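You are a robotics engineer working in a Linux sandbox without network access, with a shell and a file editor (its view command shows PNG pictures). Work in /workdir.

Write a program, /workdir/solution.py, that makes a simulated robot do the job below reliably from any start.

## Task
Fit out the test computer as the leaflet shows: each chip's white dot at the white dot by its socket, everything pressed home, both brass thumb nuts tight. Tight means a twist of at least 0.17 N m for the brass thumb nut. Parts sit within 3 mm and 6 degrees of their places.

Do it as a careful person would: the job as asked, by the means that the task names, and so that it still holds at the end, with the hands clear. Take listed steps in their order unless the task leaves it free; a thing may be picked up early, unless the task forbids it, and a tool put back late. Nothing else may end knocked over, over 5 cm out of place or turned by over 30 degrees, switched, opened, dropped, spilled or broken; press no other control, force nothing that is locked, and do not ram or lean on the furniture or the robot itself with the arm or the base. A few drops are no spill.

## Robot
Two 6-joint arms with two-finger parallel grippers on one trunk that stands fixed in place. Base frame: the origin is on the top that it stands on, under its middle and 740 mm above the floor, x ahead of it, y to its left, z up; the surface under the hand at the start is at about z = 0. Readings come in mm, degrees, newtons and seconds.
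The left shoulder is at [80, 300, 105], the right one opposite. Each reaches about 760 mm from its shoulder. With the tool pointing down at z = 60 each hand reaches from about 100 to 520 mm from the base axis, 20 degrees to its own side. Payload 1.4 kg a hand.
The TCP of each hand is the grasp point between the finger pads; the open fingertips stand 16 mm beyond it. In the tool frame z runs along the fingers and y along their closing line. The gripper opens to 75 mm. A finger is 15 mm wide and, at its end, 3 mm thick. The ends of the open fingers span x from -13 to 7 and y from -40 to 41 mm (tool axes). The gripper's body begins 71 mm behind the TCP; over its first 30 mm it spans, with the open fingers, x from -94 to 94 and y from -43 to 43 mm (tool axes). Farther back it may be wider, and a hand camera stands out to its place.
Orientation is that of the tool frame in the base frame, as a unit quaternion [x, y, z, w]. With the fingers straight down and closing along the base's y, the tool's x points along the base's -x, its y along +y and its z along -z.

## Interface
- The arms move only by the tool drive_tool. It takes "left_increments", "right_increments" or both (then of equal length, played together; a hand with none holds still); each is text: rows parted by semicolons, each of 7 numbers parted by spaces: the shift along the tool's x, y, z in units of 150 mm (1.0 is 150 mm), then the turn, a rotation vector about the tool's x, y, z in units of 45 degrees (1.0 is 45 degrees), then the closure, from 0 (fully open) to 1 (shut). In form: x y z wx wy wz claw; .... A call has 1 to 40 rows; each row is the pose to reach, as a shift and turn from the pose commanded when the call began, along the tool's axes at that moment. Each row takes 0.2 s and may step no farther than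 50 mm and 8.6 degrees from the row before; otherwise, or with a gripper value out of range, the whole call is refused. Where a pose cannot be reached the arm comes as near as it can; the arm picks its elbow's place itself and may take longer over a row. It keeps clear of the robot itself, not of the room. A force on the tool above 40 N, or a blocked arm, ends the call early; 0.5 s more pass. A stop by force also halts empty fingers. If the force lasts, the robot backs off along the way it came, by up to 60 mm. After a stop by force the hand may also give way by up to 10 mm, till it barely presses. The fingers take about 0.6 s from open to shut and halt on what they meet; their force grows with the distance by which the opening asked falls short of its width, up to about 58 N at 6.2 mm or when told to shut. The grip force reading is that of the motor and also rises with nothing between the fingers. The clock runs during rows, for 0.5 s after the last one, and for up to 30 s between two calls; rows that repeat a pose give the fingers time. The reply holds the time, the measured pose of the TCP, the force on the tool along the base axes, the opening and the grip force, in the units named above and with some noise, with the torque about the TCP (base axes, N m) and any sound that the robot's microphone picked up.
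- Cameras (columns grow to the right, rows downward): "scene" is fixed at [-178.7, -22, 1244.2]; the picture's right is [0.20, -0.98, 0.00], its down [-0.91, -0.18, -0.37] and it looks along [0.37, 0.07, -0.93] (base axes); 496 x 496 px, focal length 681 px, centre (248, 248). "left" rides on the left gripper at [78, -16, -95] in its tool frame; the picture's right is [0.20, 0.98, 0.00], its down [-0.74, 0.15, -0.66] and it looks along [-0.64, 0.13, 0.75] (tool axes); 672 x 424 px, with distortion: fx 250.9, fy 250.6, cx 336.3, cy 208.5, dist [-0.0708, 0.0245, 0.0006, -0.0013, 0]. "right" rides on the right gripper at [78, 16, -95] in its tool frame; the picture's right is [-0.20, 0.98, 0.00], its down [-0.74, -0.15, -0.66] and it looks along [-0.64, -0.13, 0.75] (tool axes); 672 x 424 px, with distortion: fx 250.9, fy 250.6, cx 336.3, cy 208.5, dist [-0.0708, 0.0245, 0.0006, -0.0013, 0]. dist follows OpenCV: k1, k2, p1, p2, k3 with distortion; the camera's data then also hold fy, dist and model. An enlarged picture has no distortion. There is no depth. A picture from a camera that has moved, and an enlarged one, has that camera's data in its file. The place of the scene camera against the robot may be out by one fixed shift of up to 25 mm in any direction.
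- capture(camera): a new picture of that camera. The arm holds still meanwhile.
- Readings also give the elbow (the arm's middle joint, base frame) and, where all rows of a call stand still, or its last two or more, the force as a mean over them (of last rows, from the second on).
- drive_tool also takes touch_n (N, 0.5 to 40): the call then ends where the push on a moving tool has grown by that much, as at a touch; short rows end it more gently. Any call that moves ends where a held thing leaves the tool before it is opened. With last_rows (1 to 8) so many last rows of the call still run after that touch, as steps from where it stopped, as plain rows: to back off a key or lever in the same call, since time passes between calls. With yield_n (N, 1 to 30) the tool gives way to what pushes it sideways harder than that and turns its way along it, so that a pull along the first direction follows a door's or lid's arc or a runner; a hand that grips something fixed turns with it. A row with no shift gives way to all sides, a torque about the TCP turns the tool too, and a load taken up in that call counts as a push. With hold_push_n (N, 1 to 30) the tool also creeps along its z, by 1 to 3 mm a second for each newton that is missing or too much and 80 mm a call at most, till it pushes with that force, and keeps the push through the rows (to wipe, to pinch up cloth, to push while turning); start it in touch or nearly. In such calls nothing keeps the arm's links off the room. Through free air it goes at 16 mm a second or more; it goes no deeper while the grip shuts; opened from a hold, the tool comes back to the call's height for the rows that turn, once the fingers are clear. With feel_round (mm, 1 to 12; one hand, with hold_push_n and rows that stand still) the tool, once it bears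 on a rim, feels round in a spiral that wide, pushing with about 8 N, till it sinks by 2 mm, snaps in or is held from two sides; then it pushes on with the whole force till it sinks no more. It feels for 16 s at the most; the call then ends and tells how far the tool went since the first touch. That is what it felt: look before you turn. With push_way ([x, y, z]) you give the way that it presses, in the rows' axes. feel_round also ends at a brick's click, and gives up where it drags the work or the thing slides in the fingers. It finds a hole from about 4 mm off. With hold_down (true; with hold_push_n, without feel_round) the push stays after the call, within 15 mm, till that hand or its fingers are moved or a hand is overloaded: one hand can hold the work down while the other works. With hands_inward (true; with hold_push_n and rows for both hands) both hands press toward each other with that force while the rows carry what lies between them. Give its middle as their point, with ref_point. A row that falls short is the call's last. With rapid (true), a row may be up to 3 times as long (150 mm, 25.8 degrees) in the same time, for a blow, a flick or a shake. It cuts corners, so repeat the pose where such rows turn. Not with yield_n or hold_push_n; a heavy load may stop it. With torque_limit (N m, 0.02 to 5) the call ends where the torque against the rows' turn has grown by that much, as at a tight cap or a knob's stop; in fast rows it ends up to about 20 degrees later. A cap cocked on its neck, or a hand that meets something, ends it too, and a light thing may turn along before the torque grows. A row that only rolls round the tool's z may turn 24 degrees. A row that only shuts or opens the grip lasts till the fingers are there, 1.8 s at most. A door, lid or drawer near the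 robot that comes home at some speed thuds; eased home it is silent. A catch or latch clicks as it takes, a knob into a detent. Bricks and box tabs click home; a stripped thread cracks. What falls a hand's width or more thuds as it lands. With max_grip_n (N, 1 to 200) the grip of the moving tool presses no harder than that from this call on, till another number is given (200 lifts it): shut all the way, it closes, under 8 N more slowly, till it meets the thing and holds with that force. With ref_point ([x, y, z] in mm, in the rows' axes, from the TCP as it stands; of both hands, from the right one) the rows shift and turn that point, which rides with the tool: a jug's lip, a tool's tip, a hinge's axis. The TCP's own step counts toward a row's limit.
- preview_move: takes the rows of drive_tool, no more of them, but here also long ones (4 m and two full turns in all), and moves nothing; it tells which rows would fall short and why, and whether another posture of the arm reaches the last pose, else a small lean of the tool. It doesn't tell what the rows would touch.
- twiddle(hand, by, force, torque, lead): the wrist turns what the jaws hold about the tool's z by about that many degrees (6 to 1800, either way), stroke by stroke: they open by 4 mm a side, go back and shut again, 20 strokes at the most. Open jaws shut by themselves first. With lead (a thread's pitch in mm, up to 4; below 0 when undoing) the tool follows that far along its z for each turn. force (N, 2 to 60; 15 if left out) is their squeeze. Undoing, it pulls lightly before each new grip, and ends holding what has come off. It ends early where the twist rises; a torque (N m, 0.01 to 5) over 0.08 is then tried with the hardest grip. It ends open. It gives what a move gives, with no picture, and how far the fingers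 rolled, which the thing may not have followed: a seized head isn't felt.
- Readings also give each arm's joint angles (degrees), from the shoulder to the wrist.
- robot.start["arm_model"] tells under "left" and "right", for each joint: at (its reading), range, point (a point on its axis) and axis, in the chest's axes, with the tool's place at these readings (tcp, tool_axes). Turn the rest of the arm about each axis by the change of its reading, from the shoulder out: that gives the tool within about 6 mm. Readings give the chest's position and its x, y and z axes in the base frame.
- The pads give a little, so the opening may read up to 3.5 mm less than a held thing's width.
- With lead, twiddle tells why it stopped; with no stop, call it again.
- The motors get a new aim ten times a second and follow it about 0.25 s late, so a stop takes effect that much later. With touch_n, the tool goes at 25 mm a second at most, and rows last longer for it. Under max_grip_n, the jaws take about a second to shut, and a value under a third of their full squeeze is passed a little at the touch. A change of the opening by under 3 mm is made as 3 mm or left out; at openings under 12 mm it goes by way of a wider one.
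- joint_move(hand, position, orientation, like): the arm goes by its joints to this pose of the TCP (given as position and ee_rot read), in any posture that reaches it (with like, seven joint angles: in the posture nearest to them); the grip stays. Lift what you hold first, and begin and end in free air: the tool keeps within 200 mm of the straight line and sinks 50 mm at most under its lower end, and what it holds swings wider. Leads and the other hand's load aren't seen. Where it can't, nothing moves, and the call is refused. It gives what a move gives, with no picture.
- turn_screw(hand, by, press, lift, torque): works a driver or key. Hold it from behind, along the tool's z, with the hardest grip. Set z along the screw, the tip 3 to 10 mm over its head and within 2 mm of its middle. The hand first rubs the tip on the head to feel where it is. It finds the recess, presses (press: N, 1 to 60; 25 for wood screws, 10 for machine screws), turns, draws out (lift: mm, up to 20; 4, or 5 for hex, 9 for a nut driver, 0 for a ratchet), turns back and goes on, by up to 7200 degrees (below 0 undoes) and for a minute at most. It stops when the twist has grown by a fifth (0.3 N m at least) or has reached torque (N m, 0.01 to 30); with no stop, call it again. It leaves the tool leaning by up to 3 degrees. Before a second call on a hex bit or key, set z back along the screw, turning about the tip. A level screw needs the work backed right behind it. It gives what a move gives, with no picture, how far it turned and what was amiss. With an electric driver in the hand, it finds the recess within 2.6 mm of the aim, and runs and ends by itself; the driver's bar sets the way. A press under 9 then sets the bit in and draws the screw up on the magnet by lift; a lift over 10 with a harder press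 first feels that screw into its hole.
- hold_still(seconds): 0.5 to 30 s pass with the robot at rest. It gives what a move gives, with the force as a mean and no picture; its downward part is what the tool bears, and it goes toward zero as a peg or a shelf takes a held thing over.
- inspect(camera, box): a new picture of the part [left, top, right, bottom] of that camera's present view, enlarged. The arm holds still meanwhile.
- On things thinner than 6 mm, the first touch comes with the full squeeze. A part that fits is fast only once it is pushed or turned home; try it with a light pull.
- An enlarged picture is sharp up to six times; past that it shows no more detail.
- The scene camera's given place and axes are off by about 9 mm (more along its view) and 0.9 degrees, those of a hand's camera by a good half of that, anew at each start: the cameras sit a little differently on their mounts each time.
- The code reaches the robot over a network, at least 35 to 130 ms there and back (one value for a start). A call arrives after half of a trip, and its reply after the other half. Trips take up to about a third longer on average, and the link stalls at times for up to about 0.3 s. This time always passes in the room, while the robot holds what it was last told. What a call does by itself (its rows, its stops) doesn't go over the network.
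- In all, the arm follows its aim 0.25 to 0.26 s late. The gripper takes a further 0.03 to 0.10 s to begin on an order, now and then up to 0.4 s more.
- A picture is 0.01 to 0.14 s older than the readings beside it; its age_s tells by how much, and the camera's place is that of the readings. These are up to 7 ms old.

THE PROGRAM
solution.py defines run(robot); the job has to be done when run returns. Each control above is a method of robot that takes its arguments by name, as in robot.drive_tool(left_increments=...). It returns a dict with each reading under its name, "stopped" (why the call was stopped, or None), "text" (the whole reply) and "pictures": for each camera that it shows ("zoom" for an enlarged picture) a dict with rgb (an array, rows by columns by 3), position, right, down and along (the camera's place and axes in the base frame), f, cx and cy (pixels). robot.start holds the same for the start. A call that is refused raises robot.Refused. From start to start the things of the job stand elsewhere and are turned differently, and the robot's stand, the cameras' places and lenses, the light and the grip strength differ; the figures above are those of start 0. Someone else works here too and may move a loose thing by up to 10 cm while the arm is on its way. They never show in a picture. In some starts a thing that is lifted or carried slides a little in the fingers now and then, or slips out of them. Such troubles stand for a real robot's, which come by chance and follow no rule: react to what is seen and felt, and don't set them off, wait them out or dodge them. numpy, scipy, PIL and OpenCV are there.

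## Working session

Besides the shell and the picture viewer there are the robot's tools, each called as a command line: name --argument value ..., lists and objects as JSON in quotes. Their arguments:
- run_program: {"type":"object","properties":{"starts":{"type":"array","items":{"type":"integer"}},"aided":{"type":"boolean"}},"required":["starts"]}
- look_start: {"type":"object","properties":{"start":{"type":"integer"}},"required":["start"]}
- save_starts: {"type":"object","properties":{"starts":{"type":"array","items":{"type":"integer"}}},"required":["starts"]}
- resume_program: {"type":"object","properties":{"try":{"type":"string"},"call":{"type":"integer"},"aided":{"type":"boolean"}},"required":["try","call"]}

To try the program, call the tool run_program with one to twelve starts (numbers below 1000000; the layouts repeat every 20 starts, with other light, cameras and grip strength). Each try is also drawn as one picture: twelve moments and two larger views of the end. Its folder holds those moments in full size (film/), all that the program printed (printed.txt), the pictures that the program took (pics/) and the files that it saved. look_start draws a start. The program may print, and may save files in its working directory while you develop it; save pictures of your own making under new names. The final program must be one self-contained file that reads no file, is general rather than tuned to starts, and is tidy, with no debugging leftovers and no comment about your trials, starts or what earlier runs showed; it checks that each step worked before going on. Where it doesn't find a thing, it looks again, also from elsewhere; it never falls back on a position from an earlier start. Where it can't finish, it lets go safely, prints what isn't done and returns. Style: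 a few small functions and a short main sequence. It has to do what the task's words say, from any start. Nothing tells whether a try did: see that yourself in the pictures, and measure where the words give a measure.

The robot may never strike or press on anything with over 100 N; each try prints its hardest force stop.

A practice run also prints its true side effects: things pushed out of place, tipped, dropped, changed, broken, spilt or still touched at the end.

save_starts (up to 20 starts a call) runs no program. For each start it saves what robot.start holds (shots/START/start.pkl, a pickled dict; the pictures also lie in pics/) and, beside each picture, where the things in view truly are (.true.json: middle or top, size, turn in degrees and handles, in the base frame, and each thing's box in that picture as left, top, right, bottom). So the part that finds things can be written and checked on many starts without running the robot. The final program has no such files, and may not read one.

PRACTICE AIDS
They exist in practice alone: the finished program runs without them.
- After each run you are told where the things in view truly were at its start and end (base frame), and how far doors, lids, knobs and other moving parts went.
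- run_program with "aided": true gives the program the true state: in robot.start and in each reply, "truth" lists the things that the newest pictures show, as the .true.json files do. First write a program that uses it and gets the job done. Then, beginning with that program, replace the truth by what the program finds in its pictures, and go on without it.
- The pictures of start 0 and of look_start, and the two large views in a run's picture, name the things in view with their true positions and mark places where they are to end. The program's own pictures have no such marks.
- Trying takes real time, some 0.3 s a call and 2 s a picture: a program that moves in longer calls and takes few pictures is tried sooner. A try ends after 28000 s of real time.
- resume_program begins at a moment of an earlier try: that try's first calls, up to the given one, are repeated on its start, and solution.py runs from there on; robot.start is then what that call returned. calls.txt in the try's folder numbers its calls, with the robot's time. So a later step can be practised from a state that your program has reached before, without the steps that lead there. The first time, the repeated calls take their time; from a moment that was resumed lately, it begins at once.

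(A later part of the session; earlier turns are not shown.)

```bash
cd /workdir && cat src/a_geom.py src/b_models.py src/c_vision.py
```

```text
"""Fits out the test computer: chips, fuses, heat sink, memory, cards, clamp bar and thumb nuts.

Every thing is a small set of coloured convex solids. Poses are found by laying the edges of these
solids over a picture; the same fits calibrate the arms and steer each part into its seat.
Lengths are in mm; poses are 4 x 4 matrices in the base frame, with the table top at z = 0.
"""
import contextlib
import functools
import itertools
from collections import Counter
from dataclasses import dataclass

import cv2
import numpy as np
from numpy.linalg import inv, norm
from scipy.optimize import least_squares
from scipy.spatial import ConvexHull
from scipy.spatial.transform import Rotation


# ---------------------------------------------------------------- poses

def pose(at=(0, 0, 0), turn=(0, 0, 0)):
    """The pose with this origin, turned by this rotation vector (degrees)."""
    matrix = np.eye(4)
    matrix[:3, :3] = cv2.Rodrigues(np.radians(np.array(turn, float)))[0]
    matrix[:3, 3] = at
    return matrix


def flat(x, y, z=0.0, yaw=0.0):
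    return pose((x, y, z), (0, 0, yaw))


def turn_of(matrix):
    return Rotation.from_matrix(matrix[:3, :3]).as_rotvec(degrees=True)


def heading(vector):
    return np.degrees(np.arctan2(vector[1], vector[0]))


def carry(matrix, points):
    return np.asarray(points, float) @ matrix[:3, :3].T + matrix[:3, 3]


def between(a, b, share):
    step = inv(a) @ b
    return a @ pose(share * step[:3, 3], share * turn_of(step))


def raised(matrix, height):
    return flat(0, 0, height) @ matrix


def gap(a, b):
    """Shift and turn from pose a to pose b, along the base axes."""
    return np.r_[b[:3, 3] - a[:3, 3], turn_of(b @ inv(a))]


def nudged(matrix, step):
    """The pose shifted and turned about its own origin, along the base axes."""
    moved = pose(turn=step[3:]) @ matrix
    moved[:3, 3] = matrix[:3, 3] + step[:3]
    return moved


# ---------------------------------------------------------------- shapes

def box(x, y, low, high, length, width, paint):
    return np.array([(x + i * length / 2, y + j * width / 2, z)
                     for i in (-1, 1) for j in (-1, 1) for z in (low, high)]), paint


def drum(x, y, low, high, across, paint, sides=16):
    angles = np.arange(sides) * 2 * np.pi / sides
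    return np.array([(x + across / 2 * np.cos(a), y + across / 2 * np.sin(a), z)
                     for a in angles for z in (low, high)]), paint


class Shape:
    """Convex solids, held as their planes and as points along their edges."""

    def __init__(self, solids, spacing=1.0):
        self.corners = [corners for corners, _ in solids]
        self.paints = np.array([paint for _, paint in solids], float)
        self.bounds = np.array([(c.min(0), c.max(0)) for c in self.corners])
        self.planes, samples = [], []
        for index, corners in enumerate(self.corners):
            hull = ConvexHull(corners)
            self.planes.append(np.unique(hull.equations.round(5), axis=0))
            for facet, side in np.argwhere(hull.neighbors > np.arange(len(hull.neighbors))[:, None]):
                one, other = hull.equations[[facet, hull.neighbors[facet, side]]]
                if one[:3] @ other[:3] < 0.9999:
                    a, b = corners[np.delete(hull.simplices[facet], side)]
                    count = int(norm(b - a) / spacing + 0.6)
                    samples += [np.r_[a + (b - a) * (k + 0.5) / count, (b - a) / norm(b - a), one, other, index]
                                for k in range(count)]
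        samples = np.random.default_rng(0).permutation(samples)
        self.points, self.tangents, self.faces = samples[:, :3], samples[:, 3:6], samples[:, 6:14].reshape(-1, 2, 4)
        self.owner = samples[:, 14].astype(int)


def skin(solids, spacing):
    """Points all over these solids, about that far apart."""
    points = []
    for corners, _ in solids:
        for a, b, c in corners[ConvexHull(corners).simplices]:
            count = int(2 * max(norm(b - a), norm(c - a), norm(c - b)) / spacing) + 1
            points += [a + ((b - a) * i + (c - a) * j) / count for i in range(count + 1) for j in range(count + 1 - i)]
    points = np.array(points)
    return points[np.unique(np.rint(points / spacing), axis=0, return_index=True)[1]]


@dataclass(eq=False)
class Thing:
    shape: Shape
    pose: np.ndarray


# A paint is red, green, blue and shine. Shiny faces may look light or dark; vague ones give no edges.
TABLE, GREEN, BLACK, WHITE = (200, 190, 160, 0), (45, 125, 80, 0), (50, 50, 52, 0), (230, 228, 220, 0)
GREY, SLATE, MAUVE, PLUM = (165, 168, 172, 0), (85, 92, 105, 0), (108, 102, 106, 0), (108, 68, 96, 0)
RED, YELLOW, BLUE, VIOLET = (180, 50, 45, 0), (205, 165, 45, 0), (54, 78, 145, 0), (145, 60, 165, 0)
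BRASS, STEEL, VAGUE = (170, 125, 40, 1), (170, 170, 168, 1), (np.nan, np.nan, np.nan, 0)

PCB = 13.6
SOCKETS = [(-88, -38, 53), (-16, -38, 53), (46, -38, 38), (97, -38, 38), (-92, -78, 33)]
POSTS = [(-55, 95), (-55, -3)]
BOARD = Shape(
    [box(0, 0, 12, PCB, 246, 202, GREEN), box(0, 0, 0, 8, 254, 210, SLATE)]
    + [box(x, y, PCB, 18.7, length, 19.4, BLACK) for x, y, length in SOCKETS]
    + [drum(x - length / 2 - 3.8, y, PCB, PCB + 0.1, 5.2, WHITE) for x, y, length in SOCKETS]
    + [box(x, -76, PCB, 23, 22, 8, BLACK) for x in (-26, 16)]
    + [box(68, 14 + 24 * k, PCB, 21.5, 92.3, 7.6, WHITE) for k in range(4)]
    + [box(-55, 20 + 26 * k, PCB, 25.4, 78, 9, BLACK) for k in range(3)]
    + [box(-8, 20 + 26 * k, PCB, PCB + 0.1, 10, 8, colour) for k, colour in enumerate((BLUE, YELLOW, RED))]
    + [box(x, y, PCB, 16, 19, 6, BLACK) for x, y in
       ((-100, -12), (-18, -14), (14, -14), (52, -14), (92, -14), (56, -66), (56, -80))]
    + [drum(x, y, PCB, 25, 8, BLUE) for x, y in ((88, -68), (102, -68), (95, -82))]
    + [drum(*post, PCB, 86, 10, (120, 115, 35, 1), 6) for post in POSTS]
    + [drum(*post, 86, 101, 5.8, STEEL) for post in POSTS], 1.2)

WALL, LEAFLET, NEIGHBOUR = -420, 203, 385
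ROOM = Shape([box(WALL - 200, 0, -1, 900, 400, 1600, WHITE), box(NEIGHBOUR + 300, 30, 0, 55, 600, 400, WHITE)]
             + [box(0, LEAFLET + 200 + 10 * k, 0, 19 * (k + 1), 440, 400, WHITE) for k in range(15)], 100)
STANDS = Shape([drum(0, 0, 0, 90, 96, BLACK), drum(0, 0, 0, 900, 56, BLACK)] + [box(58, y, 0, 3, 72, 200, BLACK) for y in (-300, 300)]
               + [drum(60, y, 0, 140, 84, BLACK) for y in (-300, 300)], 100)

# Cuts through a finger, from its tip up: z, front and back x, inner y, outer y at the front and at the back.
FINGER_CUTS = [(16, 7, -5.4, 0, 2.9, 2.3), (-10.6, 6.8, -29.2, 0.8, 7.7, 2.3),
               (-49.9, 6.8, -65.7, 3.3, 24, 24), (-60, 5.1, -97, 4.7, 24.1, 24.1)]


def finger(side):
    cuts = [[(front, side * inner, z), (back, side * inner, z), (front, side * thick, z), (back, side * thin, z)]
            for z, front, back, inner, thick, thin in FINGER_CUTS]
    return [(np.array(low + high), BLACK) for low, high in zip(cuts, cuts[1:])]


PALM = [box(-42, 0, -100, -66, 106, 92, VAGUE)]
WRIST = [drum(-44, 0, -170, -100, 60, BLACK, 8), box(40, 0, -126, -112, 110, 44, BLACK), box(82, 0, -127, -82, 36, 68, BLACK)]
ROUNDING = pose((0.35, 0, 0.35))    # the hand's own camera sees the rounded fingertips this much short
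FINGERS = {side: Shape(finger(side)) for side in (-1, 1)}
PALM_SHAPE = Shape([box(-42, 0, -100, -57, 112, 140, VAGUE)], 20)
CLUTTER = Shape([box(0, -60, 0, 28, 800, 520, GREY), box(255, 30, 0, 78, 210, 260, GREY)], 100)

TRAY = Shape([box(0, 4, 0, 6, 123, 201, GREY)] + [box(0, -71 + 45 * k, 6, 14, 120, 12.4, BLACK) for k in range(3)]
             + [box(x, 63, 6, 13, 22, 7, GREY) for x in (-28, 28)], 1.5)
RACK = Shape([box(0, 0, 0, 6, 124, 223, GREY)] + [box(0, -95 + 28 * k, 6, 15, 96, 8, GREY) for k in range(4)]
             + [box(0, 25 + 34 * k, 6, 21, 108, 10, GREY) for k in range(3)], 1.5)


@dataclass(eq=False)
class Kind:
    """A kind of part, standing on z = 0; it is gripped across y."""
    name: str
    solids: list
    bite: float             # height of the fingertips when it is gripped
    depth: float = 0.0      # how far it sinks into its seat
    offsets: tuple = (0,)   # where along x it may be gripped
    turns: tuple = (0,)     # the ways round it may go
    push: float = 3.0       # the force that takes it home
    home: float = 1.0       # how far it may then seem to stand out

    def __post_init__(self):
        self.shape, self.skin = Shape(self.solids, 0.7), skin(self.solids, 2.5)
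        self.height = self.shape.bounds[:, 1, 2].max()
        gripped = self.shape.bounds[self.shape.bounds[:, 1, 2] > self.bite, :, :2].reshape(-1, 2)
        (self.length, self.width), self.middle = np.ptp(gripped, axis=0), (gripped.min(0) + gripped.max(0)) / 2


def chip(name, length, top, paint, *marks):
    solids = [box(0, 0, 2.5, top, length, 13.7, paint), drum(3.4 - length / 2, 0, top, top + 0.05, 5.2, WHITE), *marks]
    pins = [box(0, y, 0, 6, length - 1.5, 1, VAGUE) for y in (-7.4, 7.4)]
    return Kind(name, solids + pins, 3.4, 2.5, (0, -length / 5, length / 5), push=18, home=1.2)


def card(name, paint):
    chips = [box(x, -2.1, z - 4.4, z + 4.4, length, 2.6, VAGUE)
             for x, z, length in ((-26, 39, 34), (21, 39, 19), (-30, 23, 19), (-2, 23, 19), (28, 23, 24))]
    solids = [box(0, 0, 7.2, 68, 100, 1.6, paint), box(0, 0, 0, 7.2, 68, 1.6, VAGUE)]
    return Kind(name, solids + chips, 50, 7.2, (0, -15, 15, -30, 30), push=26, home=2)


def rounded(length, width, radius, height, paint):
    corners = [drum(i * (length / 2 - radius), j * (width / 2 - radius), 0, height, 2 * radius, paint)[0] for i in (-1, 1) for j in (-1, 1)]
    return np.concatenate(corners), paint


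PROCESSOR, VIDEO = chip("processor", 50.6, 7.6, BLACK), chip("video chip", 50.6, 7.6, PLUM)
ROM = chip("ROM", 35.3, 7.6, MAUVE, drum(-4.1, 0, 7.6, 7.65, 7.5, (165, 180, 190, 0)))
CLOCK = chip("clock chip", 30.2, 12.6, BLUE)
CHIPS = PROCESSOR, VIDEO, ROM, CLOCK
FUSE = Kind("fuse", [box(0, 0, 6.4, 16.7, 4.1, 18, VIOLET), box(0, 0, 16.7, 18.7, 5.1, 19.1, VIOLET)]
            + [box(0, y, 0, 6.4, 0.7, 5.4, STEEL) for y in (-4.9, 4.9)], 15, 6.4, turns=(0, 180), push=20, home=2.2)
FUSE_HEAD = flat(0, 0, 17.7)
LIE = pose((0, 0, 2.55), (0, -87.2, 0)) @ inv(FUSE_HEAD)
LYING_FUSE = Kind("fuse", [(carry(LIE, corners), paint) for corners, paint in FUSE.solids], 0.3, offsets=(5, 0))
SINK = Kind("heat sink", [box(0, 0, 3.7, 4.9, 53.7, 19, STEEL), box(0, 0, 0, 3.7, 53.8, 19.1, VAGUE)]
            + [box(0, 3.52 * (k - 2.5), 4.9, 12.9, 53.7, 1.4, STEEL) for k in range(6)], 0.3, 1.6, (0, -10, 10, -19, 19), (0, 180), 18, 0.5)
MEMORY = Kind("memory module", [box(0, 0, 5.2, 24.5, 89, 1.3, GREEN), box(0, 0, 0, 5.2, 74, 1.3, VAGUE)]
              + [box(10.64 * (k - 3.5), -1.9, 9.4, 22.4, 7.5, 2.5, BLACK) for k in range(8)], 10, 5.2, (0, -15, 15), push=22, home=2)
CARDS = card("red card", RED), card("yellow card", YELLOW), card("blue card", BLUE)
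BAR = Kind("clamp bar", [rounded(118, 18, 4, 7.8, BLACK)] + [drum(x, 0, 7.8, 7.85, 7, (90, 85, 70, 1)) for x in (-49, 49)],
           1.5, 15, (0, -15, 15), (0, 180), home=3.5)
NUT = Kind("thumb nut", [drum(0, 0, 4.7, 13, 22.4, BRASS, 24), drum(0, 0, 0, 4.7, 11.4, BRASS), drum(0, 0, 13, 13.05, 6.4, (60, 45, 20, 1))],
           0.3, 7, turns=tuple(range(0, 360, 20)))

FUSE_PLACES = [flat(x, -76, 16.3, 90) for x in (-26, 16)]
# What goes where on the board, in the leaflet's order.
SEATS = ([(kind, flat(x, y, 16.2)) for kind, (x, y, _) in zip((PROCESSOR, VIDEO, ROM, ROM, CLOCK), SOCKETS)]
         + [(FUSE, place) for place in FUSE_PLACES] + [(SINK, flat(-16, -38, 22.3))]
         + [(MEMORY, flat(68, 14 + 24 * k, 16.3)) for k in (3, 2, 1, 0)]
         + [(kind, flat(-55, 72 - 26 * k, 18.2)) for k, kind in enumerate(CARDS)]
         + [(BAR, flat(-55, 46, 86.4, 90))] + [(NUT, flat(*post, 94.2)) for post in POSTS])

# Where parts may stand in the holders.
STRIPS = [flat(x, -71 + 45 * k, 11.5, turn) for k in range(3) for x in (-36, -12, 12, 36) for turn in (0, 180)]
MEMORY_SLOTS = [pose((0, -95 + 28 * k, 7.5), (2, 0, 0)) for k in range(4)]
CARD_SLOTS = [pose((0, 25 + 34 * k, 7.5), (1.5, 0, 0)) for k in range(3)]
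STOCK = {TRAY: list(itertools.product(CHIPS, STRIPS)),
         RACK: [*itertools.product([MEMORY], MEMORY_SLOTS), *itertools.product(CARDS, CARD_SLOTS)]}
PLAY = {TRAY: (5, 0.5, 0.1, 0.2, 0.2, 1), RACK: (0.7, 0.3, 0.1, 1, 0.1, 0.3)}
COVER = {TRAY: Shape([box(x, y, 14, 19, length, 16, VAGUE) for x, y, length in ((-40, -71, 36), (33, -71, 50), (-34, -26, 36), (34, -26, 30), (-8, 19, 50))], 20),
         RACK: Shape([(carry(slot, kind.shape.corners[0]), VAGUE) for kind, slot in STOCK[RACK]], 20)}


@dataclass(eq=False)
class Part:
    kind: Kind
    pose: np.ndarray
    holder: Thing = None            # the tray, rack or board that it stands in
    seen_from: np.ndarray = None    # the camera's place, as long as it has been seen from there only
    arm: object = None              # the arm that took it last
    in_hand: np.ndarray = None      # its pose in that arm's tool
    place: np.ndarray = None        # the seat that it is bound for, on the board
    placed: bool = False            # it has been let go there
    home: bool = False              # it has been seen to be home there

    @property
    def shape(self):
        return self.kind.shape


# ---------------------------------------------------------------- seeing

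DARK = 20.0


class Picture:
    """A picture without distortion, with the pose of its camera (x right, y down, z along the view)."""

    def __init__(self, data, tint=1.0):
        self.rgb, self.f = data["rgb"], data["f"]
        self.centre = np.array([data["cx"], data["cy"]]) - 0.5
        self.size = np.array(self.rgb.shape[1::-1])
        self.pose = pose(data["position"])
        self.pose[:3, :3] = Rotation.from_matrix(np.array([data["right"], data["down"], data["along"]]).T).as_matrix()
        self.log = np.log(cv2.GaussianBlur((self.rgb / tint).astype(np.float32), (0, 0), 0.8) + DARK)

    def pixels(self, points):
        local = carry(inv(self.pose), points)
        return self.f * local[..., :2] / np.maximum(local[..., 2:], 1) + self.centre

    def rays(self, pixels):
        return np.c_[(pixels - self.centre) / self.f, np.ones(len(pixels))] @ self.pose[:3, :3].T

    def holds(self, pixels, margin=3):
        return np.all((pixels > margin) & (pixels < self.size - margin), axis=-1)

    def sample(self, pixels):
        return cv2.remap(self.log, pixels.astype(np.float32), None, cv2.INTER_LINEAR, borderMode=cv2.BORDER_REPLICATE)

    def frame(self, points):
        """A box of the picture's own proportions round these points, which shows up to 4.5 pixels a millimetre."""
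        pixels = np.clip(self.pixels(points), 0, self.size)
        least = max(self.f / norm(np.mean(points, 0) - self.pose[:3, 3]) / 4.5, 1 / 6)
        span = self.size * min(max(*(np.ptp(pixels, axis=0) + 16) / self.size, least), 1)
        corner = np.clip((pixels.min(0) + pixels.max(0) - span) / 2, 0, self.size - span)
        return [int(value) for value in (*corner, *(corner + span))]


def cast(picture, pixels, things):
    """Depth, expected colour and shine, and number of the thing that shows at each pixel (-1 for the table)."""
    rays, eye = picture.rays(pixels), picture.pose[:3, 3]
    depth, paint, seen = np.full(len(rays), 1e4), np.tile(np.array(TABLE, float), (len(rays), 1)), np.full(len(rays), -1)
    for number, thing in enumerate(things):
        shape, local, origin = thing.shape, rays @ thing.pose[:3, :3], carry(inv(thing.pose), eye)
        middles, radii = shape.bounds.mean(1) - origin, norm(np.ptp(shape.bounds, axis=1), axis=1) / 2
        near = (middles @ local.T) ** 2 >= np.outer((middles ** 2).sum(1) - radii ** 2, (local ** 2).sum(1))
        for index in np.flatnonzero(near.any(1)):
            rows, planes = np.flatnonzero(near[index]), shape.planes[index]
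            slope = local[rows] @ planes[:, :3].T + 1e-12
            reach = -(planes[:, :3] @ origin + planes[:, 3]) / slope
            enter = np.where(slope < 0, reach, -np.inf)
            first, face = enter.max(1), enter.argmax(1)
            hit = (first > 0) & (first < np.where(slope > 0, reach, np.inf).min(1)) & (first < depth[rows])
            depth[rows[hit]], seen[rows[hit]], paint[rows[hit]] = first[hit], number, shape.paints[index]
            paint[rows[hit], :3] *= 0.55 + 0.45 * np.clip(planes[face[hit], :3] @ thing.pose[2, :3], 0, 1)[:, None]
    return depth, paint, seen


@dataclass
class Edges:
    """Edge points that ought to show: place, direction, the log colours on their two sides, whether they shine,
    and their worth, which is greater where few others run the same way."""
    points: np.ndarray
    tangents: np.ndarray
    before: np.ndarray
    after: np.ndarray
    shiny: np.ndarray
    source: np.ndarray
    worth: np.ndarray


def across(picture, points, tangents):
    pixels = picture.pixels(points)
    along = picture.pixels(points + 0.1 * tangents) - pixels
    return pixels, along[:, ::-1] * [1, -1] / (norm(along, axis=1, keepdims=True) + 1e-9)


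def visible_edges(picture, things, others, most=500):
    points, tangents, source = [], [], []
    for number, thing in enumerate(things):
        shape, eye = thing.shape, carry(inv(thing.pose), picture.pose[:3, 3])
        placed = carry(thing.pose, shape.points)
        rows = np.flatnonzero(((shape.faces @ np.r_[eye, 1]).max(1) > 0) & picture.holds(picture.pixels(placed), 6))
        points.append(placed[rows])
        tangents.append(shape.tangents[rows] @ thing.pose[:3, :3].T)
        source.append(np.c_[np.full(len(rows), number), rows])
    keep = slice(None, None, sum(map(len, points)) // (3 * most) + 1)
    points, tangents, source = (np.concatenate(part)[keep] for part in (points, tangents, source))
    pixels, normals = across(picture, points, tangents)
    depth, paint, _ = cast(picture, np.concatenate([pixels + k * normals for k in (-2.5, -0.3, 0.3, 2.5)]), things + others)
    depth, colour, shiny = depth.reshape(4, -1), np.log(paint[:, :3] + DARK).reshape(4, -1, 3), paint[:, 3].reshape(4, -1).any(0)
    own = carry(inv(picture.pose), points)[:, 2]
    clean = (norm(colour[0] - colour[1], axis=1) < 0.25) & (norm(colour[2] - colour[3], axis=1) < 0.25)
    stands_out = norm(colour[2] - colour[1], axis=1) > np.where(shiny, 0.1, 0.4)
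    shown = (depth[1:3].min(0) > own * (1 - 2 / picture.f) - 0.3) & clean & stands_out
    worth = ((normals[shown] @ normals[shown].T) ** 8).sum(1) ** -0.5
    return Edges(points[shown], tangents[shown], colour[1, shown], colour[2, shown], shiny[shown], source[shown],
                 worth * len(worth) / max(worth.sum(), 1e-9))


def hue(log_colour):
    return log_colour - log_colour.mean(-1, keepdims=True)


def edge_evidence(picture, edges, points, tangents, reach):
    """For each edge point: how well each step across it, out to reach pixels, looks like that edge."""
    pixels, normals = across(picture, points, tangents)
    strip = picture.sample(pixels[:, None] + normals[:, None] * np.arange(-reach - 3, reach + 4)[:, None])
    step = (edges.after - edges.before).astype(np.float32)
    step = hue(step) + (step - hue(step)) / (1 + (norm(hue(step), axis=1, keepdims=True) / 0.6) ** 4)
    size, plain, hues = norm(step, axis=1, keepdims=True), np.exp(strip), hue(strip)
    slope, jump = (np.where(edges.shiny[:, None], norm(change, axis=2), np.einsum("nsc,nc->ns", change, step / size))
                   for change in (plain[:, 3:-1] - plain[:, 1:-3], strip[:, 5:-1] - strip[:, 1:-5]))
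    wrong = (((hues[:, :-6] - hue(edges.before)[:, None]) ** 2).sum(2) + ((hues[:, 6:] - hue(edges.after)[:, None]) ** 2).sum(2))
    left, middle, right = slope[:, :-2], slope[:, 1:-1], slope[:, 2:]
    peak = (middle > left) & (middle >= right) & (middle > 0)
    offset = np.arange(-reach, reach + 1) + (left - right) / np.minimum(2 * (left - 2 * middle + right), -1e-6)
    strength = np.clip(jump / np.clip(0.5 * size, 0.25, 0.5), 0, 1) ** 2 * np.exp(-wrong / 0.3) * peak
    return pixels, normals, np.where(peak, offset, 0), strength


def best_shift(picture, edges, reach):
    """The shift in the picture, within reach pixels, at which the most edges are met."""
    _, normals, _, strength = edge_evidence(picture, edges, edges.points, edges.tangents, int(1.5 * reach) + 2)
    strength = cv2.dilate(strength.astype(np.float32), np.ones((1, 3 + 2 * (reach // 12)), np.uint8))
    steps = np.linspace(-reach, reach, min(2 * reach + 1, 25))
    shifts = np.array(list(itertools.product(steps, steps)))
    columns = np.rint(normals @ shifts.T).astype(int) + strength.shape[1] // 2
    votes = edges.worth @ np.take_along_axis(strength, columns, 1) * (1 - 0.1 * norm(shifts, axis=1) / reach)
    return shifts[votes.argmax()]


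@dataclass
class Fit:
    """A motion, the share of the edges that are then met, their number, and the motion's inverse covariance."""
    motion: np.ndarray
    score: float = 0.0
    count: int = 0
    weight: np.ndarray = None


def leverage(picture, points, tangents, frame, step):
    """How many pixels each edge point moves across its edge for each millimetre and degree of the step."""
    normals, local = across(picture, points, tangents)[1], carry(inv(picture.pose), points)
    pull = np.c_[normals, -(normals * local[:, :2]).sum(1) / local[:, 2]] * picture.f / local[:, 2:]
    pull = pull @ picture.pose[:3, :3].T @ frame[:3, :3]
    return np.c_[pull, np.radians(np.cross(carry(inv(frame), points) - step[:3], pull))]


def matches(picture, edges, points, tangents, span, together):
    """How far off each edge point finds its edge, all together or each by itself; how clearly; and how much that counts."""
    if together:
        offset, strength = across(picture, points, tangents)[1] @ best_shift(picture, edges, span), np.ones(len(points))
    else:
        _, _, offset, strength = edge_evidence(picture, edges, points, tangents, span)
        choice = (strength * np.exp(-0.5 * (offset / (0.7 * span)) ** 2)).argmax(1)[:, None]
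        offset, strength = (np.take_along_axis(a, choice, 1)[:, 0] for a in (offset, strength))
    return offset, strength, edges.worth * min(1, 60 / len(points))


def refine(views, things, doubt, frame, step):
    """One descent of a fit, from this step on."""
    prior, reach = np.diag(1 / doubt ** 2), 40
    for stage, span in enumerate((40, 12, 16, 10, 7, 5, 4, 3, 3, 2, 2)):
        if stage and span > reach:
            continue
        motion = frame @ pose(step[:3], step[3:]) @ inv(frame)
        if stage in (0, 1, 7):
            moved, base = [Thing(thing.shape, motion @ thing.pose) for thing in things], inv(motion)
            shown = [(picture, visible_edges(picture, moved, others)) for picture, others in views]
            shown = [(picture, edges) for picture, edges in shown if len(edges.points) >= 12]
            if not shown:
                return Fit(np.eye(4))
        lines = [(carry(motion @ base, edges.points), edges.tangents @ (motion @ base)[:3, :3].T) for _, edges in shown]
        slopes = np.concatenate([leverage(picture, *line, frame, step) for (picture, _), line in zip(shown, lines)])
        if stage == 0:
            reach = int(np.clip(2.5 * np.percentile(norm(slopes * doubt, axis=1), 80), 4, 40))
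        span, change = min(span, reach), np.zeros(6)
        offset, strength, worth = np.hstack([matches(*view, *line, span, stage < 2) for view, line in zip(shown, lines)])
        for _ in range(4):
            miss = offset - slopes @ change
            trust = worth * strength / (1 + (miss / (0.3 * span)) ** 2) ** (1 if span > 3 else 2) / (0.25 * span) ** 2
            weight = slopes.T @ (slopes * trust[:, None])
            change = np.linalg.solve(weight + prior, slopes.T @ (offset * trust) - prior @ step)
        step = step + change
    score = np.average((strength > 0.2) * (abs(miss) < 1.4), weights=worth) - 0.002 * step @ prior @ step
    return Fit(frame @ pose(step[:3], step[3:]) @ inv(frame), score, len(miss), weight)


def fit_views(views, things, doubt, frame=None, tries=1, enough=0.75):
    """The motion that lays things, as one body, over the pictures of all views. A view is a picture and the
    other things that may hide them or show behind them.

    doubt holds how far they may be off, in mm and degrees along the axes of frame (the first one's pose).
    """
    frame, doubt, best = things[0].pose if frame is None else frame, np.array(doubt, float), Fit(np.eye(4))
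    for kick in np.random.default_rng(0).normal(size=(tries, 6)) * (np.arange(tries) > 0)[:, None]:
        best = max(best, refine(views, things, doubt, frame, kick * doubt), key=lambda found: found.score)
        if best.score > enough:
            break
    return best


def fit(picture, things, others, doubt, frame=None, tries=1, enough=0.75):
    return fit_views([(picture, others)], things, doubt, frame, tries, enough)


def likeness(log_colours, paint, spread=0.25):
    """From 0 to 1: how well these colours can be that paint, in light or shade."""
    difference = log_colours - np.log(np.array(paint[:3], np.float32) + DARK)
    return np.exp(-0.5 * ((hue(difference) ** 2).sum(-1) / spread ** 2 + (difference.mean(-1) / (0.7 + paint[3])) ** 2))


def right_colour(picture, part, others):
    """Whether the top of a part's body shows, and looks more like its own paint than like that of a similar part."""
    low, high = part.shape.bounds[0]
    spots = low + (high - low) * np.random.default_rng(0).uniform((0.1, 0.1, 0.7), (0.9, 0.9, 1), (150, 3))
    pixels = picture.pixels(carry(part.pose, spots))
    shown = (cast(picture, pixels, [part] + others)[2] == 0) & picture.holds(pixels)
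    if shown.mean() < 0.6:
        return False
    similar = [part.kind] + [kind for family in (CHIPS, CARDS) if part.kind in family for kind in family]
    paints = np.log(np.array([kind.shape.paints[0, :3] for kind in similar]) + DARK)
    misses = norm(hue(np.median(picture.sample(pixels[None, shown])[0], axis=0) - paints), axis=1)
    return misses[0] < misses.min() + 0.04


def spot(picture, shape, around, span, step, turn=90):
    """Likely places of a shape, best first, within span and turn of a pose: where a patch of the size
    and colour of its first solid stands out from what lies on its four sides."""
    (low, high), grid = shape.bounds[0], np.arange(-span, span, step)
    size = np.rint((high - low)[:2] / step / 2).astype(int) * 2 + 1
    rim = max(size.min() // 8 * 2 + 1, 3)
    lattice = np.stack([*np.meshgrid(grid, grid), np.full((len(grid),) * 2, min(high[2] + 5, shape.bounds[..., 2].max()))], -1)
    pixels = picture.pixels(carry(around, lattice))
    colours = picture.sample(pixels)
    like = likeness(colours, shape.paints[0])
    like = np.where(picture.holds(pixels, 1), like / (like + 3 * likeness(colours, TABLE, 0.07) + 0.3), 0.3).astype(np.float32)
    yaws, scores = np.arange(-turn, turn, np.clip(240 / size.max(), 4, 20)), []
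    for yaw in yaws:
        swivel = cv2.getRotationMatrix2D((span / step,) * 2, yaw, 1)
        turned, sides = cv2.warpAffine(like, swivel, like.shape), []
        for axis, patch in ((1, (rim, size[1])), (0, (size[0], rim))):
            beside, reach = cv2.blur(turned, patch), (size[1 - axis] + rim) // 2 + 1
            sides += [np.roll(beside, k, axis) for k in (-reach, reach)]
        score = cv2.blur(turned, size) - 0.3 * np.max(sides, 0) - 0.7 * np.mean(sides, 0)
        scores.append(cv2.warpAffine(score, swivel, like.shape, flags=cv2.WARP_INVERSE_MAP | cv2.INTER_LINEAR))
    best = np.max(scores, 0)
    while best.max() > 0:
        peak = np.unravel_index(best.argmax(), best.shape)
        yaw = yaws[np.argmax([score[peak] for score in scores])]
        yield best[peak], around @ flat(*lattice[peak][:2], 0, yaw) @ flat(*-(low + high)[:2] / 2)
        best[norm(lattice - lattice[peak], axis=2) < 0.7 * step * np.sqrt(size.prod())] = 0
```

```bash
cd /workdir && cat src/d_arm.py; cat res.sh cs.sh lg.py t82.py t84.py
```

```text
# ---------------------------------------------------------------- the arms

class Trouble(Exception):
    """A step did not work."""


class Lost(Trouble):
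    """A thing is not where it was thought to be."""

    def __init__(self, thing):
        super().__init__(f"the {thing.kind.name if isinstance(thing, Part) else 'board, tray or rack'} is not where it was")
        self.thing = thing


SHOULDER, UPPER_ARM, FOREARM, ELBOW_BEND, WRIST_DROP, HAND = (20, 105), 264.0, 252.3, 13.72, 73.9, (44.05, 0, 166.1)
JOINTS = [0, 1, 3, 4, 5, 6]
OPENING = 75.0
FRICTION = np.array([0.17, 0.33, 0.25, 0.25, 0.3, 0.2])
STIFFNESS = np.array([85, 85, 85, 10, 10, 10]) * 1e3


def reachable(joints):
    if np.isnan(joints).any():
        raise Trouble("a place is out of reach")
    return joints


class Arm:
    """An arm with its hand camera. Poses that go in and out are true ones, as far as it is calibrated."""

    def __init__(self, robot, side):
        self.robot, self.side = robot, side
        model = robot.start["arm_model"][side]
        self.foot = complex(*model["point"][0][:2])
        self.limits = np.array(model["range"])[JOINTS]
        self.offsets, self.camera_error, self.calibrated = np.zeros(6), np.eye(4), False
        self.opening, self.held, self.held_width = OPENING, None, 0.0
        self.lag, self.tint, self.drift = np.zeros(6), 1.0, np.eye(4)
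        self.read(robot.start)
        self.told = self.forward(self.joints)
        self.lens = Picture(robot.start["pictures"][side])
        self.nominal_mount = inv(self.told) @ self.lens.pose

    def links(self, joints):
        """Elbow, wrist, centre of the hand's joints and the motor beside it, for each set of joint angles."""
        swing, upper, fore, pitch = np.radians(np.moveaxis(joints, -1, 0)[:4])
        spans = [UPPER_ARM * np.exp(1j * upper), FOREARM * np.exp(1j * (upper + fore - np.radians(ELBOW_BEND))),
                 WRIST_DROP * np.exp(1j * (upper + fore + pitch)), -65j * np.exp(1j * (upper + fore + pitch))]
        plane = SHOULDER[1] + 1j * SHOULDER[0] + np.cumsum(spans, 0)
        ground = self.foot + plane.imag * np.exp(-1j * swing)
        return np.stack([ground.real, ground.imag, plane.real], -1)

    def forward(self, joints):
        q = np.reshape(joints, (-1, 6))
        turn = (Rotation.from_euler("ZY", np.c_[-q[:, 0], q[:, 1:4].sum(1)], degrees=True)
                * Rotation.from_euler("XZ", np.c_[90 - q[:, 4], -q[:, 5]], degrees=True))
        tools = np.tile(np.eye(4), (len(q), 1, 1))
        tools[:, :3, :3], tools[:, :3, 3] = turn.as_matrix(), self.links(q)[2] + turn.apply(HAND)
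        return tools.reshape(np.shape(joints)[:-1] + (4, 4))

    def inverse(self, tools):
        """Joint angles for each tool pose; NaN where it is too far away."""
        t = np.reshape(tools, (-1, 4, 4))
        centre = t[:, :3, 3] - t[:, :3, :3] @ HAND
        ground = centre[:, 0] + 1j * centre[:, 1] - self.foot
        turn = Rotation.from_rotvec(np.outer(-np.angle(ground), (0, 0, 1))) * Rotation.from_matrix(t[:, :3, :3])
        pitch, yaw, roll = turn.as_euler("YXZ").T
        pitch %= 2 * np.pi
        span = centre[:, 2] - SHOULDER[1] + 1j * (abs(ground) - SHOULDER[0]) - WRIST_DROP * np.exp(1j * pitch)
        with np.errstate(invalid="ignore"):
            bend = np.arccos((abs(span) ** 2 - UPPER_ARM ** 2 - FOREARM ** 2) / (2 * UPPER_ARM * FOREARM))
            upper = np.angle(span / (UPPER_ARM + FOREARM * np.exp(1j * bend)))
        q = np.degrees([-np.angle(ground), upper, bend, pitch - upper - bend, -yaw, -roll]).T
        return (q + (0, 0, ELBOW_BEND, -ELBOW_BEND, 90, 0)).reshape(np.shape(tools)[:-2] + (6,))

    def slack(self, joints):
        """Degrees left to the nearest limit, for true joint angles."""
        read = joints - self.offsets
        left = np.minimum(read - self.limits[:, 0], self.limits[:, 1] - read).min(-1)
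        return np.nan_to_num(np.minimum(left, joints[..., 2] - 2 * ELBOW_BEND), nan=-90)

    @property
    def tool(self):
        return self.drift @ self.forward(self.joints + self.offsets)

    def aim(self, tool):
        """What the motors read when the tool truly has this pose, near the present one."""
        return reachable(self.inverse(inv(self.drift) @ tool)) - self.offsets

    @property
    def mount(self):
        return self.nominal_mount @ self.camera_error

    def read(self, reply):
        tool = pose(reply[f"{self.side}_position"], Rotation.from_quat(reply[f"{self.side}_ee_rot"]).as_rotvec(degrees=True))
        self.joints, self.width = self.inverse(tool), reply[f"{self.side}_grip_width"]
        self.force, self.reply = np.array(reply[f"{self.side}_force"]), reply
        self.twist = reply[f"{self.side}_wrist_torque"][2]

    def drive(self, path, **options):
        """Plays a path of joint angles, as the motors read them. Tells whether it ran to its end."""
        tools = self.forward(np.array(path))
        for first in range(0, len(tools), 40):
            steps = inv(self.told) @ tools[first:first + 40]
            rows = [np.r_[step[:3, 3] / 150, turn_of(step) / 45, 1 - self.opening / OPENING] for step in steps]
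            text = ";".join(" ".join(f"{value:.5f}" for value in row) for row in rows)
            self.read(self.robot.drive_tool(**{f"{self.side}_increments": text}, **options))
            stopped = self.reply["stopped"] or "out of reach" in self.reply["text"]
            self.told = self.forward(self.joints) if stopped else self.told @ steps[-1]
            if self.held and self.width < 0.7 * self.held_width - 0.35:
                part, self.held = self.held, None
                part.pose = self.tool @ part.in_hand
                raise Lost(part)
            if stopped:
                return False
        return True

    def sweep(self, stops, stride=35.0):
        """Rows that go by the joints from the present command through these stops, with a pause at each."""
        path = [self.inverse(self.told)]
        for stop in stops:
            for count in itertools.count(1):
                rows = np.linspace(path[-1], stop, count + 1)
                tools = self.forward(rows)
                turns = Rotation.from_matrix((inv(tools[:-1]) @ tools[1:])[:, :3, :3]).magnitude()
                if norm(np.diff(tools[:, :3, 3], axis=0), axis=1).max() < stride and np.degrees(turns.max()) < 7.5:
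                    break
            path += [*rows[1:], stop]
        return path[1:]

    def slide(self, shift, stride=4.0):
        """Moves the command in a straight line by this shift."""
        count = int(norm(shift) / stride) + 1
        line = [pose(np.multiply(shift, k / count)) @ self.told for k in [*range(1, count + 1), count]]
        return self.drive(reachable(self.inverse(line)))

    def strain(self, joints, force, point):
        """By how much each joint has to be told beyond its place to push down with this force at this point of the tool."""
        heights = (self.forward(joints + self.offsets + np.r_[np.zeros((1, 6)), 1e-3 * np.eye(6)]) @ np.r_[point, 1])[:, 2]
        return np.degrees(np.degrees((heights[0] - heights[1:]) / 1e-3) * force / STIFFNESS)

    def follow(self, tools, force=0):
        """Goes through these poses, which lie near the present one and near each other, bearing down with this force."""
        stops = [stop + self.lag + self.strain(stop, force, (0, 0, 10)) for stop in self.aim(np.array(tools))]
        return self.drive(self.sweep(stops[:1], 4) + [*stops[1:], stops[-1]])

    def press(self, force, point):
        """Pushes straight down at this point of the tool, and eases off again."""
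        rest, strain = self.inverse(self.told), self.strain(self.joints, force - max(self.force[2] - 8, 0), point)
        beyond = norm(gap(self.told, self.forward(rest + strain))[:3])
        self.drive(self.sweep([rest + strain * 200 / max(beyond, 200)], 4))
        self.drive(self.sweep([rest], 10))

    def grip(self, opening, force=200):
        self.opening = float(np.clip(opening, 0, OPENING))
        self.drive([self.inverse(self.told)] * 6, max_grip_n=force)

    def settle(self, tool, points=((0, 0, 16),), within=0.6, tries=5, rise=5):
        """Comes down onto a pose, again and again till these points of the tool are within so much of their places.

        Each joint always arrives from the same side, so that its friction can be made up for."""
        goal = self.aim(tool)
        lifted = self.aim(raised(tool, rise)) - goal
        side = np.where(lifted > (0.05, 0.2, 0.05, 0.05, 0.05, 0.05), 1, -1)
        run_up = side * np.maximum(abs(lifted), 2 * FRICTION + (0.2, 0.6, 0.4, 0.3, 0.2, 0.2))
        for attempt in range(tries):
            aim = goal + self.lag - side * FRICTION
            if not self.drive(self.sweep([aim + run_up]) + [aim + run_up * share for share in (0.6, 0.3, 0.1, 0, 0)]):
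                raise Trouble("the hand met something")
            self.lag = np.clip(self.lag + 0.6 * (goal - self.joints), -1.5, 1.5)
            miss = carry(self.tool, points) - carry(tool, points)
            if norm(miss * (1, 1, 0.4), axis=1).max() < within * (1 + 0.1 * attempt):
                return

    def view(self, box):
        """An enlarged picture of this box of the camera's view."""
        picture = Picture(self.robot.inspect(camera=self.side, box=box)["pictures"]["zoom"], self.tint)
        picture.pose = self.tool @ self.mount
        return picture

    def look(self, points):
        self.lens.pose = self.tool @ self.mount
        return self.view(self.lens.frame(points))

    def glance(self, joints, points):
        """An enlarged picture of these points from a posture nearby, to which the way is clear."""
        rest = self.inverse(self.told)
        self.drive(self.sweep([joints - self.offsets]))
        picture = self.look(points)
        self.drive(self.sweep([rest]))
        return picture

    def fingers(self, tool):
        return [Thing(FINGERS[side], tool @ flat(0, side * max(self.width, 0) / 2)) for side in (-1, 1)]

    def tip_height(self, tool):
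        return carry(tool, list(itertools.product((7, -5), (-self.width / 2, self.width / 2), (16,))))[:, 2].min()

    def hand(self, picture):
        tool = picture.pose @ inv(self.mount)
        return self.fingers(tool) + [Thing(PALM_SHAPE, tool)]
#!/bin/bash
# res.sh RUN CALL [LAST_STEP]
sed "s/^RESUME=None/RESUME=('$1',$2)/; s/\[done:\]/[done:${3:-}]/" old/sol_full.py > solution.py
#!/bin/bash
W=${W:-1100} ./s.sh "$@" | grep -v "#[0-9]* [a-zA-Z]* [LR] t-\?[0-9]*\( H([-0-9.,]*)\)\?\( SLID\|\.\)*\( p[0-9.]*=[-0-9./]*\)\? \(s-\?0.[0-9]\(([0-9.]*)\)\? \?\)*$" | sed 's/\( s-\?0.[0-9]\)\{4,\}/ s+/g; s/\( T-\?0.0[0-9]\)\{3,\}/ T0+/g; s/\( look+ !!@[0-9]* Trouble(.no [a-zA-Z ]* is in sight.)\)\{2,\}/ NOSIGHT+/g'
import sys,re,glob
run=glob.glob('/workdir/runs/'+sys.argv[1])[0]; a,b=int(sys.argv[2]),int(sys.argv[3]); skip=sys.argv[4].split(',') if len(sys.argv)>4 else []
for l in open(run+'/log.txt'):
    w=l.split()
    if w and w[0].isdigit() and a<=int(w[0])<=b and not any(s in l for s in skip):
        l=re.sub(r'(\d\.\d\d)\d+',r'\1',re.sub(r'\s+',' ',' '.join([w[0]]+w[2:]))).replace('[ ','[').replace('. ',' ').replace('.]',']'); print(l[:200])
from dev import *
def big(run,idx,k=4,cols=None):
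    run=glob.glob('/workdir/runs/'+run)[0]; ims=[]
    for i in idx:
        d=fits_of(run)[i]; p=d['pic'].get(); T=[Thing(t.shape,d['motion']@t.pose) for t in d['things']]
        px=p.pixels(corners_of(T[0],6)); a=np.clip(px.min(0),0,p.size).astype(int); b=np.clip(px.max(0),0,p.size).astype(int)
        raw=cv2.resize(p.rgb[...,::-1],None,fx=k,fy=k,interpolation=cv2.INTER_CUBIC); raw=(255*(raw/255)**0.7).astype(np.uint8)
        e=visible_edges(p,T,d['others'],1500); q,n,off,st=edge_evidence(p,e,e.points,e.tangents,1)
        for (u,v),g in zip(q,st.max(1)): cv2.circle(raw,(int((u+.5)*k),int((v+.5)*k)),1,(0,255,255) if g>.2 else (0,0,255),-1)
        ims.append(label(raw[a[1]*k:b[1]*k,a[0]*k:b[0]*k],'#%d %.2f'%(i,d['score'])))
    sheet(ims,cols or len(ims))
if __name__=='__main__': big(sys.argv[1],[int(a) for a in sys.argv[3:]],int(sys.argv[2]))
from dev import *
from t82 import big
run='/workdir/runs/069_start58'; F=fits_of(run)
for i in (476,482,485):
    d=F[i]; p=d['pic'].get(); t=d['things'][0]; tool=d['frame']@flat(0,0,-12)
    sq=Thing(t.shape,tool@between_pads(CARDS[2],inv(tool)@t.pose))
    for doubt in ((0.3, 0.7, 0.3, 1, 0.3, 1),(0.3,0.3,0.3,0.3,0.3,0.3)):
        f=_fit(p,[sq],d['others'],doubt,d['frame'],4) if False else core.fit_views([(p,d['others'])],[sq],doubt,d['frame'],4)
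        print(i,doubt,round(f.score,2),gap(inv(tool)@sq.pose,inv(tool)@f.motion@sq.pose))
    d['things'],d['motion']=[sq],f.motion
big('069_start58',[476,482,485],3)
```

```bash
cd /workdir && python lg.py 069_start58 748 860 | cut -c1-170 | head -70; python lg.py 069_start42 465 490 | cut -c1-200;  python lg.py 069_start57 485 500 | cut -c1-200
```

```text
748 fit#465 sight BOARD 0.71 n=339 [-0.4 3.1 -0 0.3 0.2 0.2] 0.5s
748 fit#466 seated 14
748 seen at seat 0.79 -0.36 0.53 [0.36 -0.14 -0.54 -0.21 -0.04 0.17]
748 CHECKPOINT
748 STEP 14 blue card
748 MOVE blue card left True grip 1.32 [341.75 82.87 7.48 1.02 -0.94 -86.6 ] [-22.45 305.87] tilt -1.40e-14 [1 0 66]
751 fit#467 sight RACK 1.00 n=292 [0.2 0 0.5 -0.2 0.2 0.3] 0.2s
753 fit#468 sight RACK 0.99 n=320 [-1.6 -0.4 -0.3 -0 -0.1 -0.1] 0.1s
757 fit#469 sight RACK 1.00 n=300 [0.1 -0.1 0.3 -0.3 -0 0 ] 0.2s
758 gripped [1.47 0 2.85 -0 0.77 -0 ] 0.8
759 held [12 -4 -1] tilt 0 est 0 w 0.8 F [-0.3 1 -0.8]
760 fit#470 stays RACK 0.97 n=378 [0 0.8 0.2 0.2 -0.1 -0.1] 0.3s
761 held [9 -4 -2] tilt 13 est 13 w 0.8 F [-1 -0.2 -0.9]
765 fit#471 show_held blue card 0.77 n=122 [2 1.5 -6.6 0.3 0.7 -0.5] 0.2s
765 fit#472 show_held FINGERS 0.76 n=76 [0.2 -0.1 -0.1 -0.1 -0.1 -0 ] 1.6s
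765 SHOWN 0.64 0.76 [-0.05 -1.54 -0.4 1.33 -0.6 -0.09]
765 fit#473 joint 0.64 n=197
765 fit#474 joint 0.64 n=197
766 held [18 -7 -1] tilt 1 est 0 w 0.8 F [0.2 -0.7 1 ]
767 fit#475 sight BOARD 0.87 n=230 [-1.4 3.7 -0.8 0.4 0.3 0.3] 0.3s
767 fit#476 see_held blue card 0.58 n=101 [-0.5 -0.1 0 0 0.3 -0.5] 0.4s
767 fit#477 see_held blue card 0.64 n=97 [-0.8 1.4 0.7 1.9 0.5 -0.1] 2.1s
767 miss [-1.36 3.93 -8.25 0.34 -0.05 0.74] in hand [-0.51 -0.13 0.01 0.05 0.31 -0.48]
768 held [17 -6 -1] tilt 1 est 0 w 0.8 F [-1 -0.5 -1.2]
769 held [18 -5 -1] tilt 2 est 0 w 0.8 F [0.2 0.9 0.8]
770 fit#478 sight BOARD 0.84 n=232 [0 -1.1 -0.4 0.1 -0.1 -0.3] 0.7s
770 fit#479 see_held blue card 0.58 n=109 [-0.9 -0.2 0 0 0.6 -0.5] 0.9s
770 fit#480 see_held blue card 0.60 n=109 [-0.9 0.6 0.8 1.1 0.5 -0.3] 2.6s
770 miss [0.12 -1.35 -0.43 0.09 -0.16 -0.27] in hand [-0.86 -0.21 0.02 0.05 0.58 -0.53]
771 held [18 -5 -0] tilt 2 est 1 w 0.8 F [-0.5 0.8 0.2]
772 fit#481 sight BOARD 0.88 n=240 [-0 0 0.2 -0 0.1 0 ] 0.1s
772 fit#482 see_held blue card 0.56 n=109 [-0.7 -0.1 0 0 0.4 -0.5] 0.2s
772 fit#483 see_held blue card 0.59 n=109 [-1 1 1 1.5 0.5 -0.2] 1.0s
772 miss [-0.01 -0.05 -0.24 -0.01 0.34 0.2 ] in hand [-0.66 -0.14 0 0.04 0.43 -0.54]
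773 held [18 -6 0] tilt 2 est 1 w 0.8 F [-0.9 -0.8 9.2]
774 held [22 -3 8] tilt 2 est 0 w 0.8 F [-2.2 2.6 25.1]
775 held [18 -5 0] tilt 2 est 1 w 0.8 F [-1.1 1.1 7.1]
776 fit#484 sight BOARD 0.82 n=235 [-0.3 0.1 -0.6 -0.1 0.1 0.1] 0.7s
776 fit#485 see_held blue card 0.58 n=110 [-1.2 -0.3 0 0.1 0.8 -0.6] 0.9s
776 fit#486 see_held blue card 0.62 n=109 [-1.3 0.3 0.8 0.8 0.7 -0.5] 1.5s
776 pushed 26 9.26 0.23 [-0.32 0.22 8.99 0.31 -0.49 -0.24] [-1.1 1.1 7.1]
777 held [17 -5 -1] tilt 1 est 1 w 0.8 F [-3.4 -0.5 -1.8]
778 held [12 -2 -1] tilt 16 est 16 w 0.8 F [-0.6 1.2 -2.3]
782 fit#487 show_held blue card 0.78 n=126 [4.3 3.9 -6 0.3 0.4 -0.4] 0.2s
782 fit#488 show_held FINGERS 0.85 n=56 [0 -0 0.3 -0.2 -0.2 -0 ] 1.2s
782 SHOWN 0.68 0.84 [0.1 -0.87 -0.05 0.68 0.12 0.03]
782 fit#489 joint 0.69 n=209
782 fit#490 joint 0.69 n=209
783 held [18 -7 -0] tilt 2 est 0 w 0.8 F [1.7 -0.5 1.5]
784 fit#491 sight BOARD 0.84 n=243 [-1.3 3.5 -1.1 0.5 0.3 0.2] 0.4s
784 fit#492 see_held blue card 0.44 n=78 [-0.6 -0.1 -0 0 0.4 -0.5] 0.4s
784 fit#493 see_held blue card 0.49 n=78 [-0.4 -0.8 -0.5 -0.9 0.3 -0.8] 1.2s
784 miss [-1.3 4.14 -9.08 0.35 0.03 0.55] in hand [-0.59 -0.07 -0 0.01 0.37 -0.53]
785 held [18 -6 -0] tilt 2 est 1 w 0.8 F [-0.7 -0.1 -0.1]
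786 held [18 -7 -1] tilt 2 est 0 w 0.8 F [-1.7 0 -1.2]
787 held [18 -7 -0] tilt 2 est 1 w 0.8 F [-3.8 -0.4 -2.2]
788 held [19 -6 -0] tilt 2 est 1 w 0.8 F [-0.3 0.2 0.3]
789 fit#494 sight BOARD 0.80 n=216 [0.1 -1 0.1 -0.2 -0.1 -0.2] 0.6s
789 fit#495 see_held blue card 0.53 n=91 [-0.3 -0.1 0 0.1 0.2 -0.5] 0.6s
789 fit#496 see_held blue card 0.63 n=107 [-0.6 1 0.3 1.4 0.3 -0.2] 1.7s
789 miss [-1.51 -0.73 -0.21 -0.22 0.45 -0.19] in hand [-0.33 -0.12 0.02 0.09 0.18 -0.46]
790 held [18 -6 -0] tilt 2 est 0 w 0.8 F [-2.6 0.1 -1 ]
791 held [18 -6 -0] tilt 2 est 0 w 0.8 F [-0.3 0.2 0.6]
792 held [18 -5 -0] tilt 2 est 0 w 0.8 F [0.4 0.9 1.5]
793 fit#497 sight BOARD 0.88 n=243 [-0.1 0.4 -0.1 0.3 0 0 ] 0.8s
793 fit#498 see_held blue card 0.54 n=110 [-0.4 -0.1 0 0 0.3 -0.4] 0.4s
793 fit#499 see_held blue card 0.58 n=109 [-0.5 0.6 0.4 0.9 0.3 -0.2] 1.2s
793 miss [-0.07 -0.19 0.14 0.07 -0.11 -0.1 ] in hand [-0.42 -0.1 0.01 0.05 0.27 -0.44]
794 held [19 -5 0] tilt 2 est 1 w 0.8 F [0.5 0.2 9.6]
795 held [23 -3 8] tilt 3 est 1 w 0.8 F [-2.3 -0.2 27.8]
466 fit#271 sight BOARD 0.80 n=346 [-0.4 0.9 0.4 -0 0.2 0.1] 0.2s
468 fit#272 sight BOARD 0.82 n=401 [0.3 -0.5 0.4 -0.3 0.1 0.1] 0.3s
468 fit#273 seated 7
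468 seen at seat 0.93 -0.55 0.14 [0.13 0 -0.57 0.02 -0.3 -0.03]
468 CHECKPOINT
468 STEP 8 memory module
468 MOVE memory module left True grip 1.51 [171.37 -43.61 7.5 1.47 -1.6 -95.85] [239.42 155.09] tilt -1.40e-14 [1 -1.25 26 ]
471 fit#274 sight RACK 0.90 n=279 [-2.8 -2 2.7 -0.2 0.1 -0.2] 0.1s
473 fit#275 sight RACK 0.98 n=269 [0 -0.5 0.4 -0.1 0.2 0 ] 0.1s
478 fit#276 sight RACK 0.91 n=277 [-0.2 -0.1 0.2 0 0.1 -0 ] 0.2s
479 gripped [0.74 0 2.2 -0 0.12 0 ] 7.3
479 TROUBLE Lost('the memory module is not where it was')
482 LOOKOUT left [40 0 90 83 70 100]
483 fit#277 search BOARD 0.83 n=228 [-1.5 -1.7 -0.8 -0.3 0.1 0.1] 0.3s
484 fit#278 fit_holder RACK 0.99 n=160 [2.1 1.8 0.6 -0.1 -0.1 0.2] 0.4s
484 fit#279 find_stock memory module 0.89 n=185 [-0.2 -0.2 -0 -0.1 -0.7 0 ] 0.1s
484 fit#280 find_stock memory module 0.93 n=168 [-0.1 -0.2 -0 -0.1 -0.8 0 ] 0.2s
484 fit#281 find_stock memory module 0.80 n=215 [0.2 -0.2 0 -0.1 -0.9 0.1] 0.2s
484 fit#282 find_stock memory module 0.67 n=151 [0.1 -0.2 0 0 0.2 0 ] 0.2s
484 score memory module 0.92 168
484 score memory module 0.88 185
484 FOUND memory module stock [0.21 -95.14 7.5 2.66 0 0.01]
484 MOVE memory module left True grip 1.66 [254.15 -52.11 7.51 1.31 -1.45 -95.65] [156.64 163.59] tilt -1.40e-14 [1 -1.25 26 ]
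487 fit#283 sight RACK 1.00 n=210 [-1.9 -0.9 2.8 -0.2 0.2 -0.2] 0.2s
489 fit#284 sight RACK 0.96 n=283 [0 -0.4 0.3 -0 0 -0 ] 0.1s
485 fit#280 sight BOARD 0.82 n=446 [0.7 0.9 -0.8 0.1 0.3 0.1] 0.2s
485 fit#281 seated 7
485 seen at seat 0.91 -0.48 0.19 [0.11 0.03 -0.51 -0.06 -0.34 -0.16]
485 CHECKPOINT
485 STEP 8 memory module
485 MOVE memory module left True grip 1.31 [163.66 -71.57 7.51 1.72 -1.5 -81.79] [233.93 186.01] tilt -1.40e-14 [1 -1.25 26 ]
488 fit#282 sight RACK 0.90 n=306 [-1.8 -1.3 2.5 -0.2 0.3 -0.1] 0.2s
490 fit#283 sight RACK 0.87 n=300 [-0.4 0.1 0.6 -0.1 0.4 0.2] 0.1s
495 fit#284 sight RACK 0.88 n=271 [-0.7 -0.4 0.3 -0.5 -0.1 -0.1] 0.6s
496 gripped [0.76 0 1.73 -0 0.81 -0 ] 7.6
496 TROUBLE Lost('the memory module is not where it was')
499 LOOKOUT left [40 0 90 83 70 100]
500 fit#285 search BOARD 0.83 n=266 [-0.3 -3.5 -1.5 -0.5 0.1 -0 ] 0.3s
```

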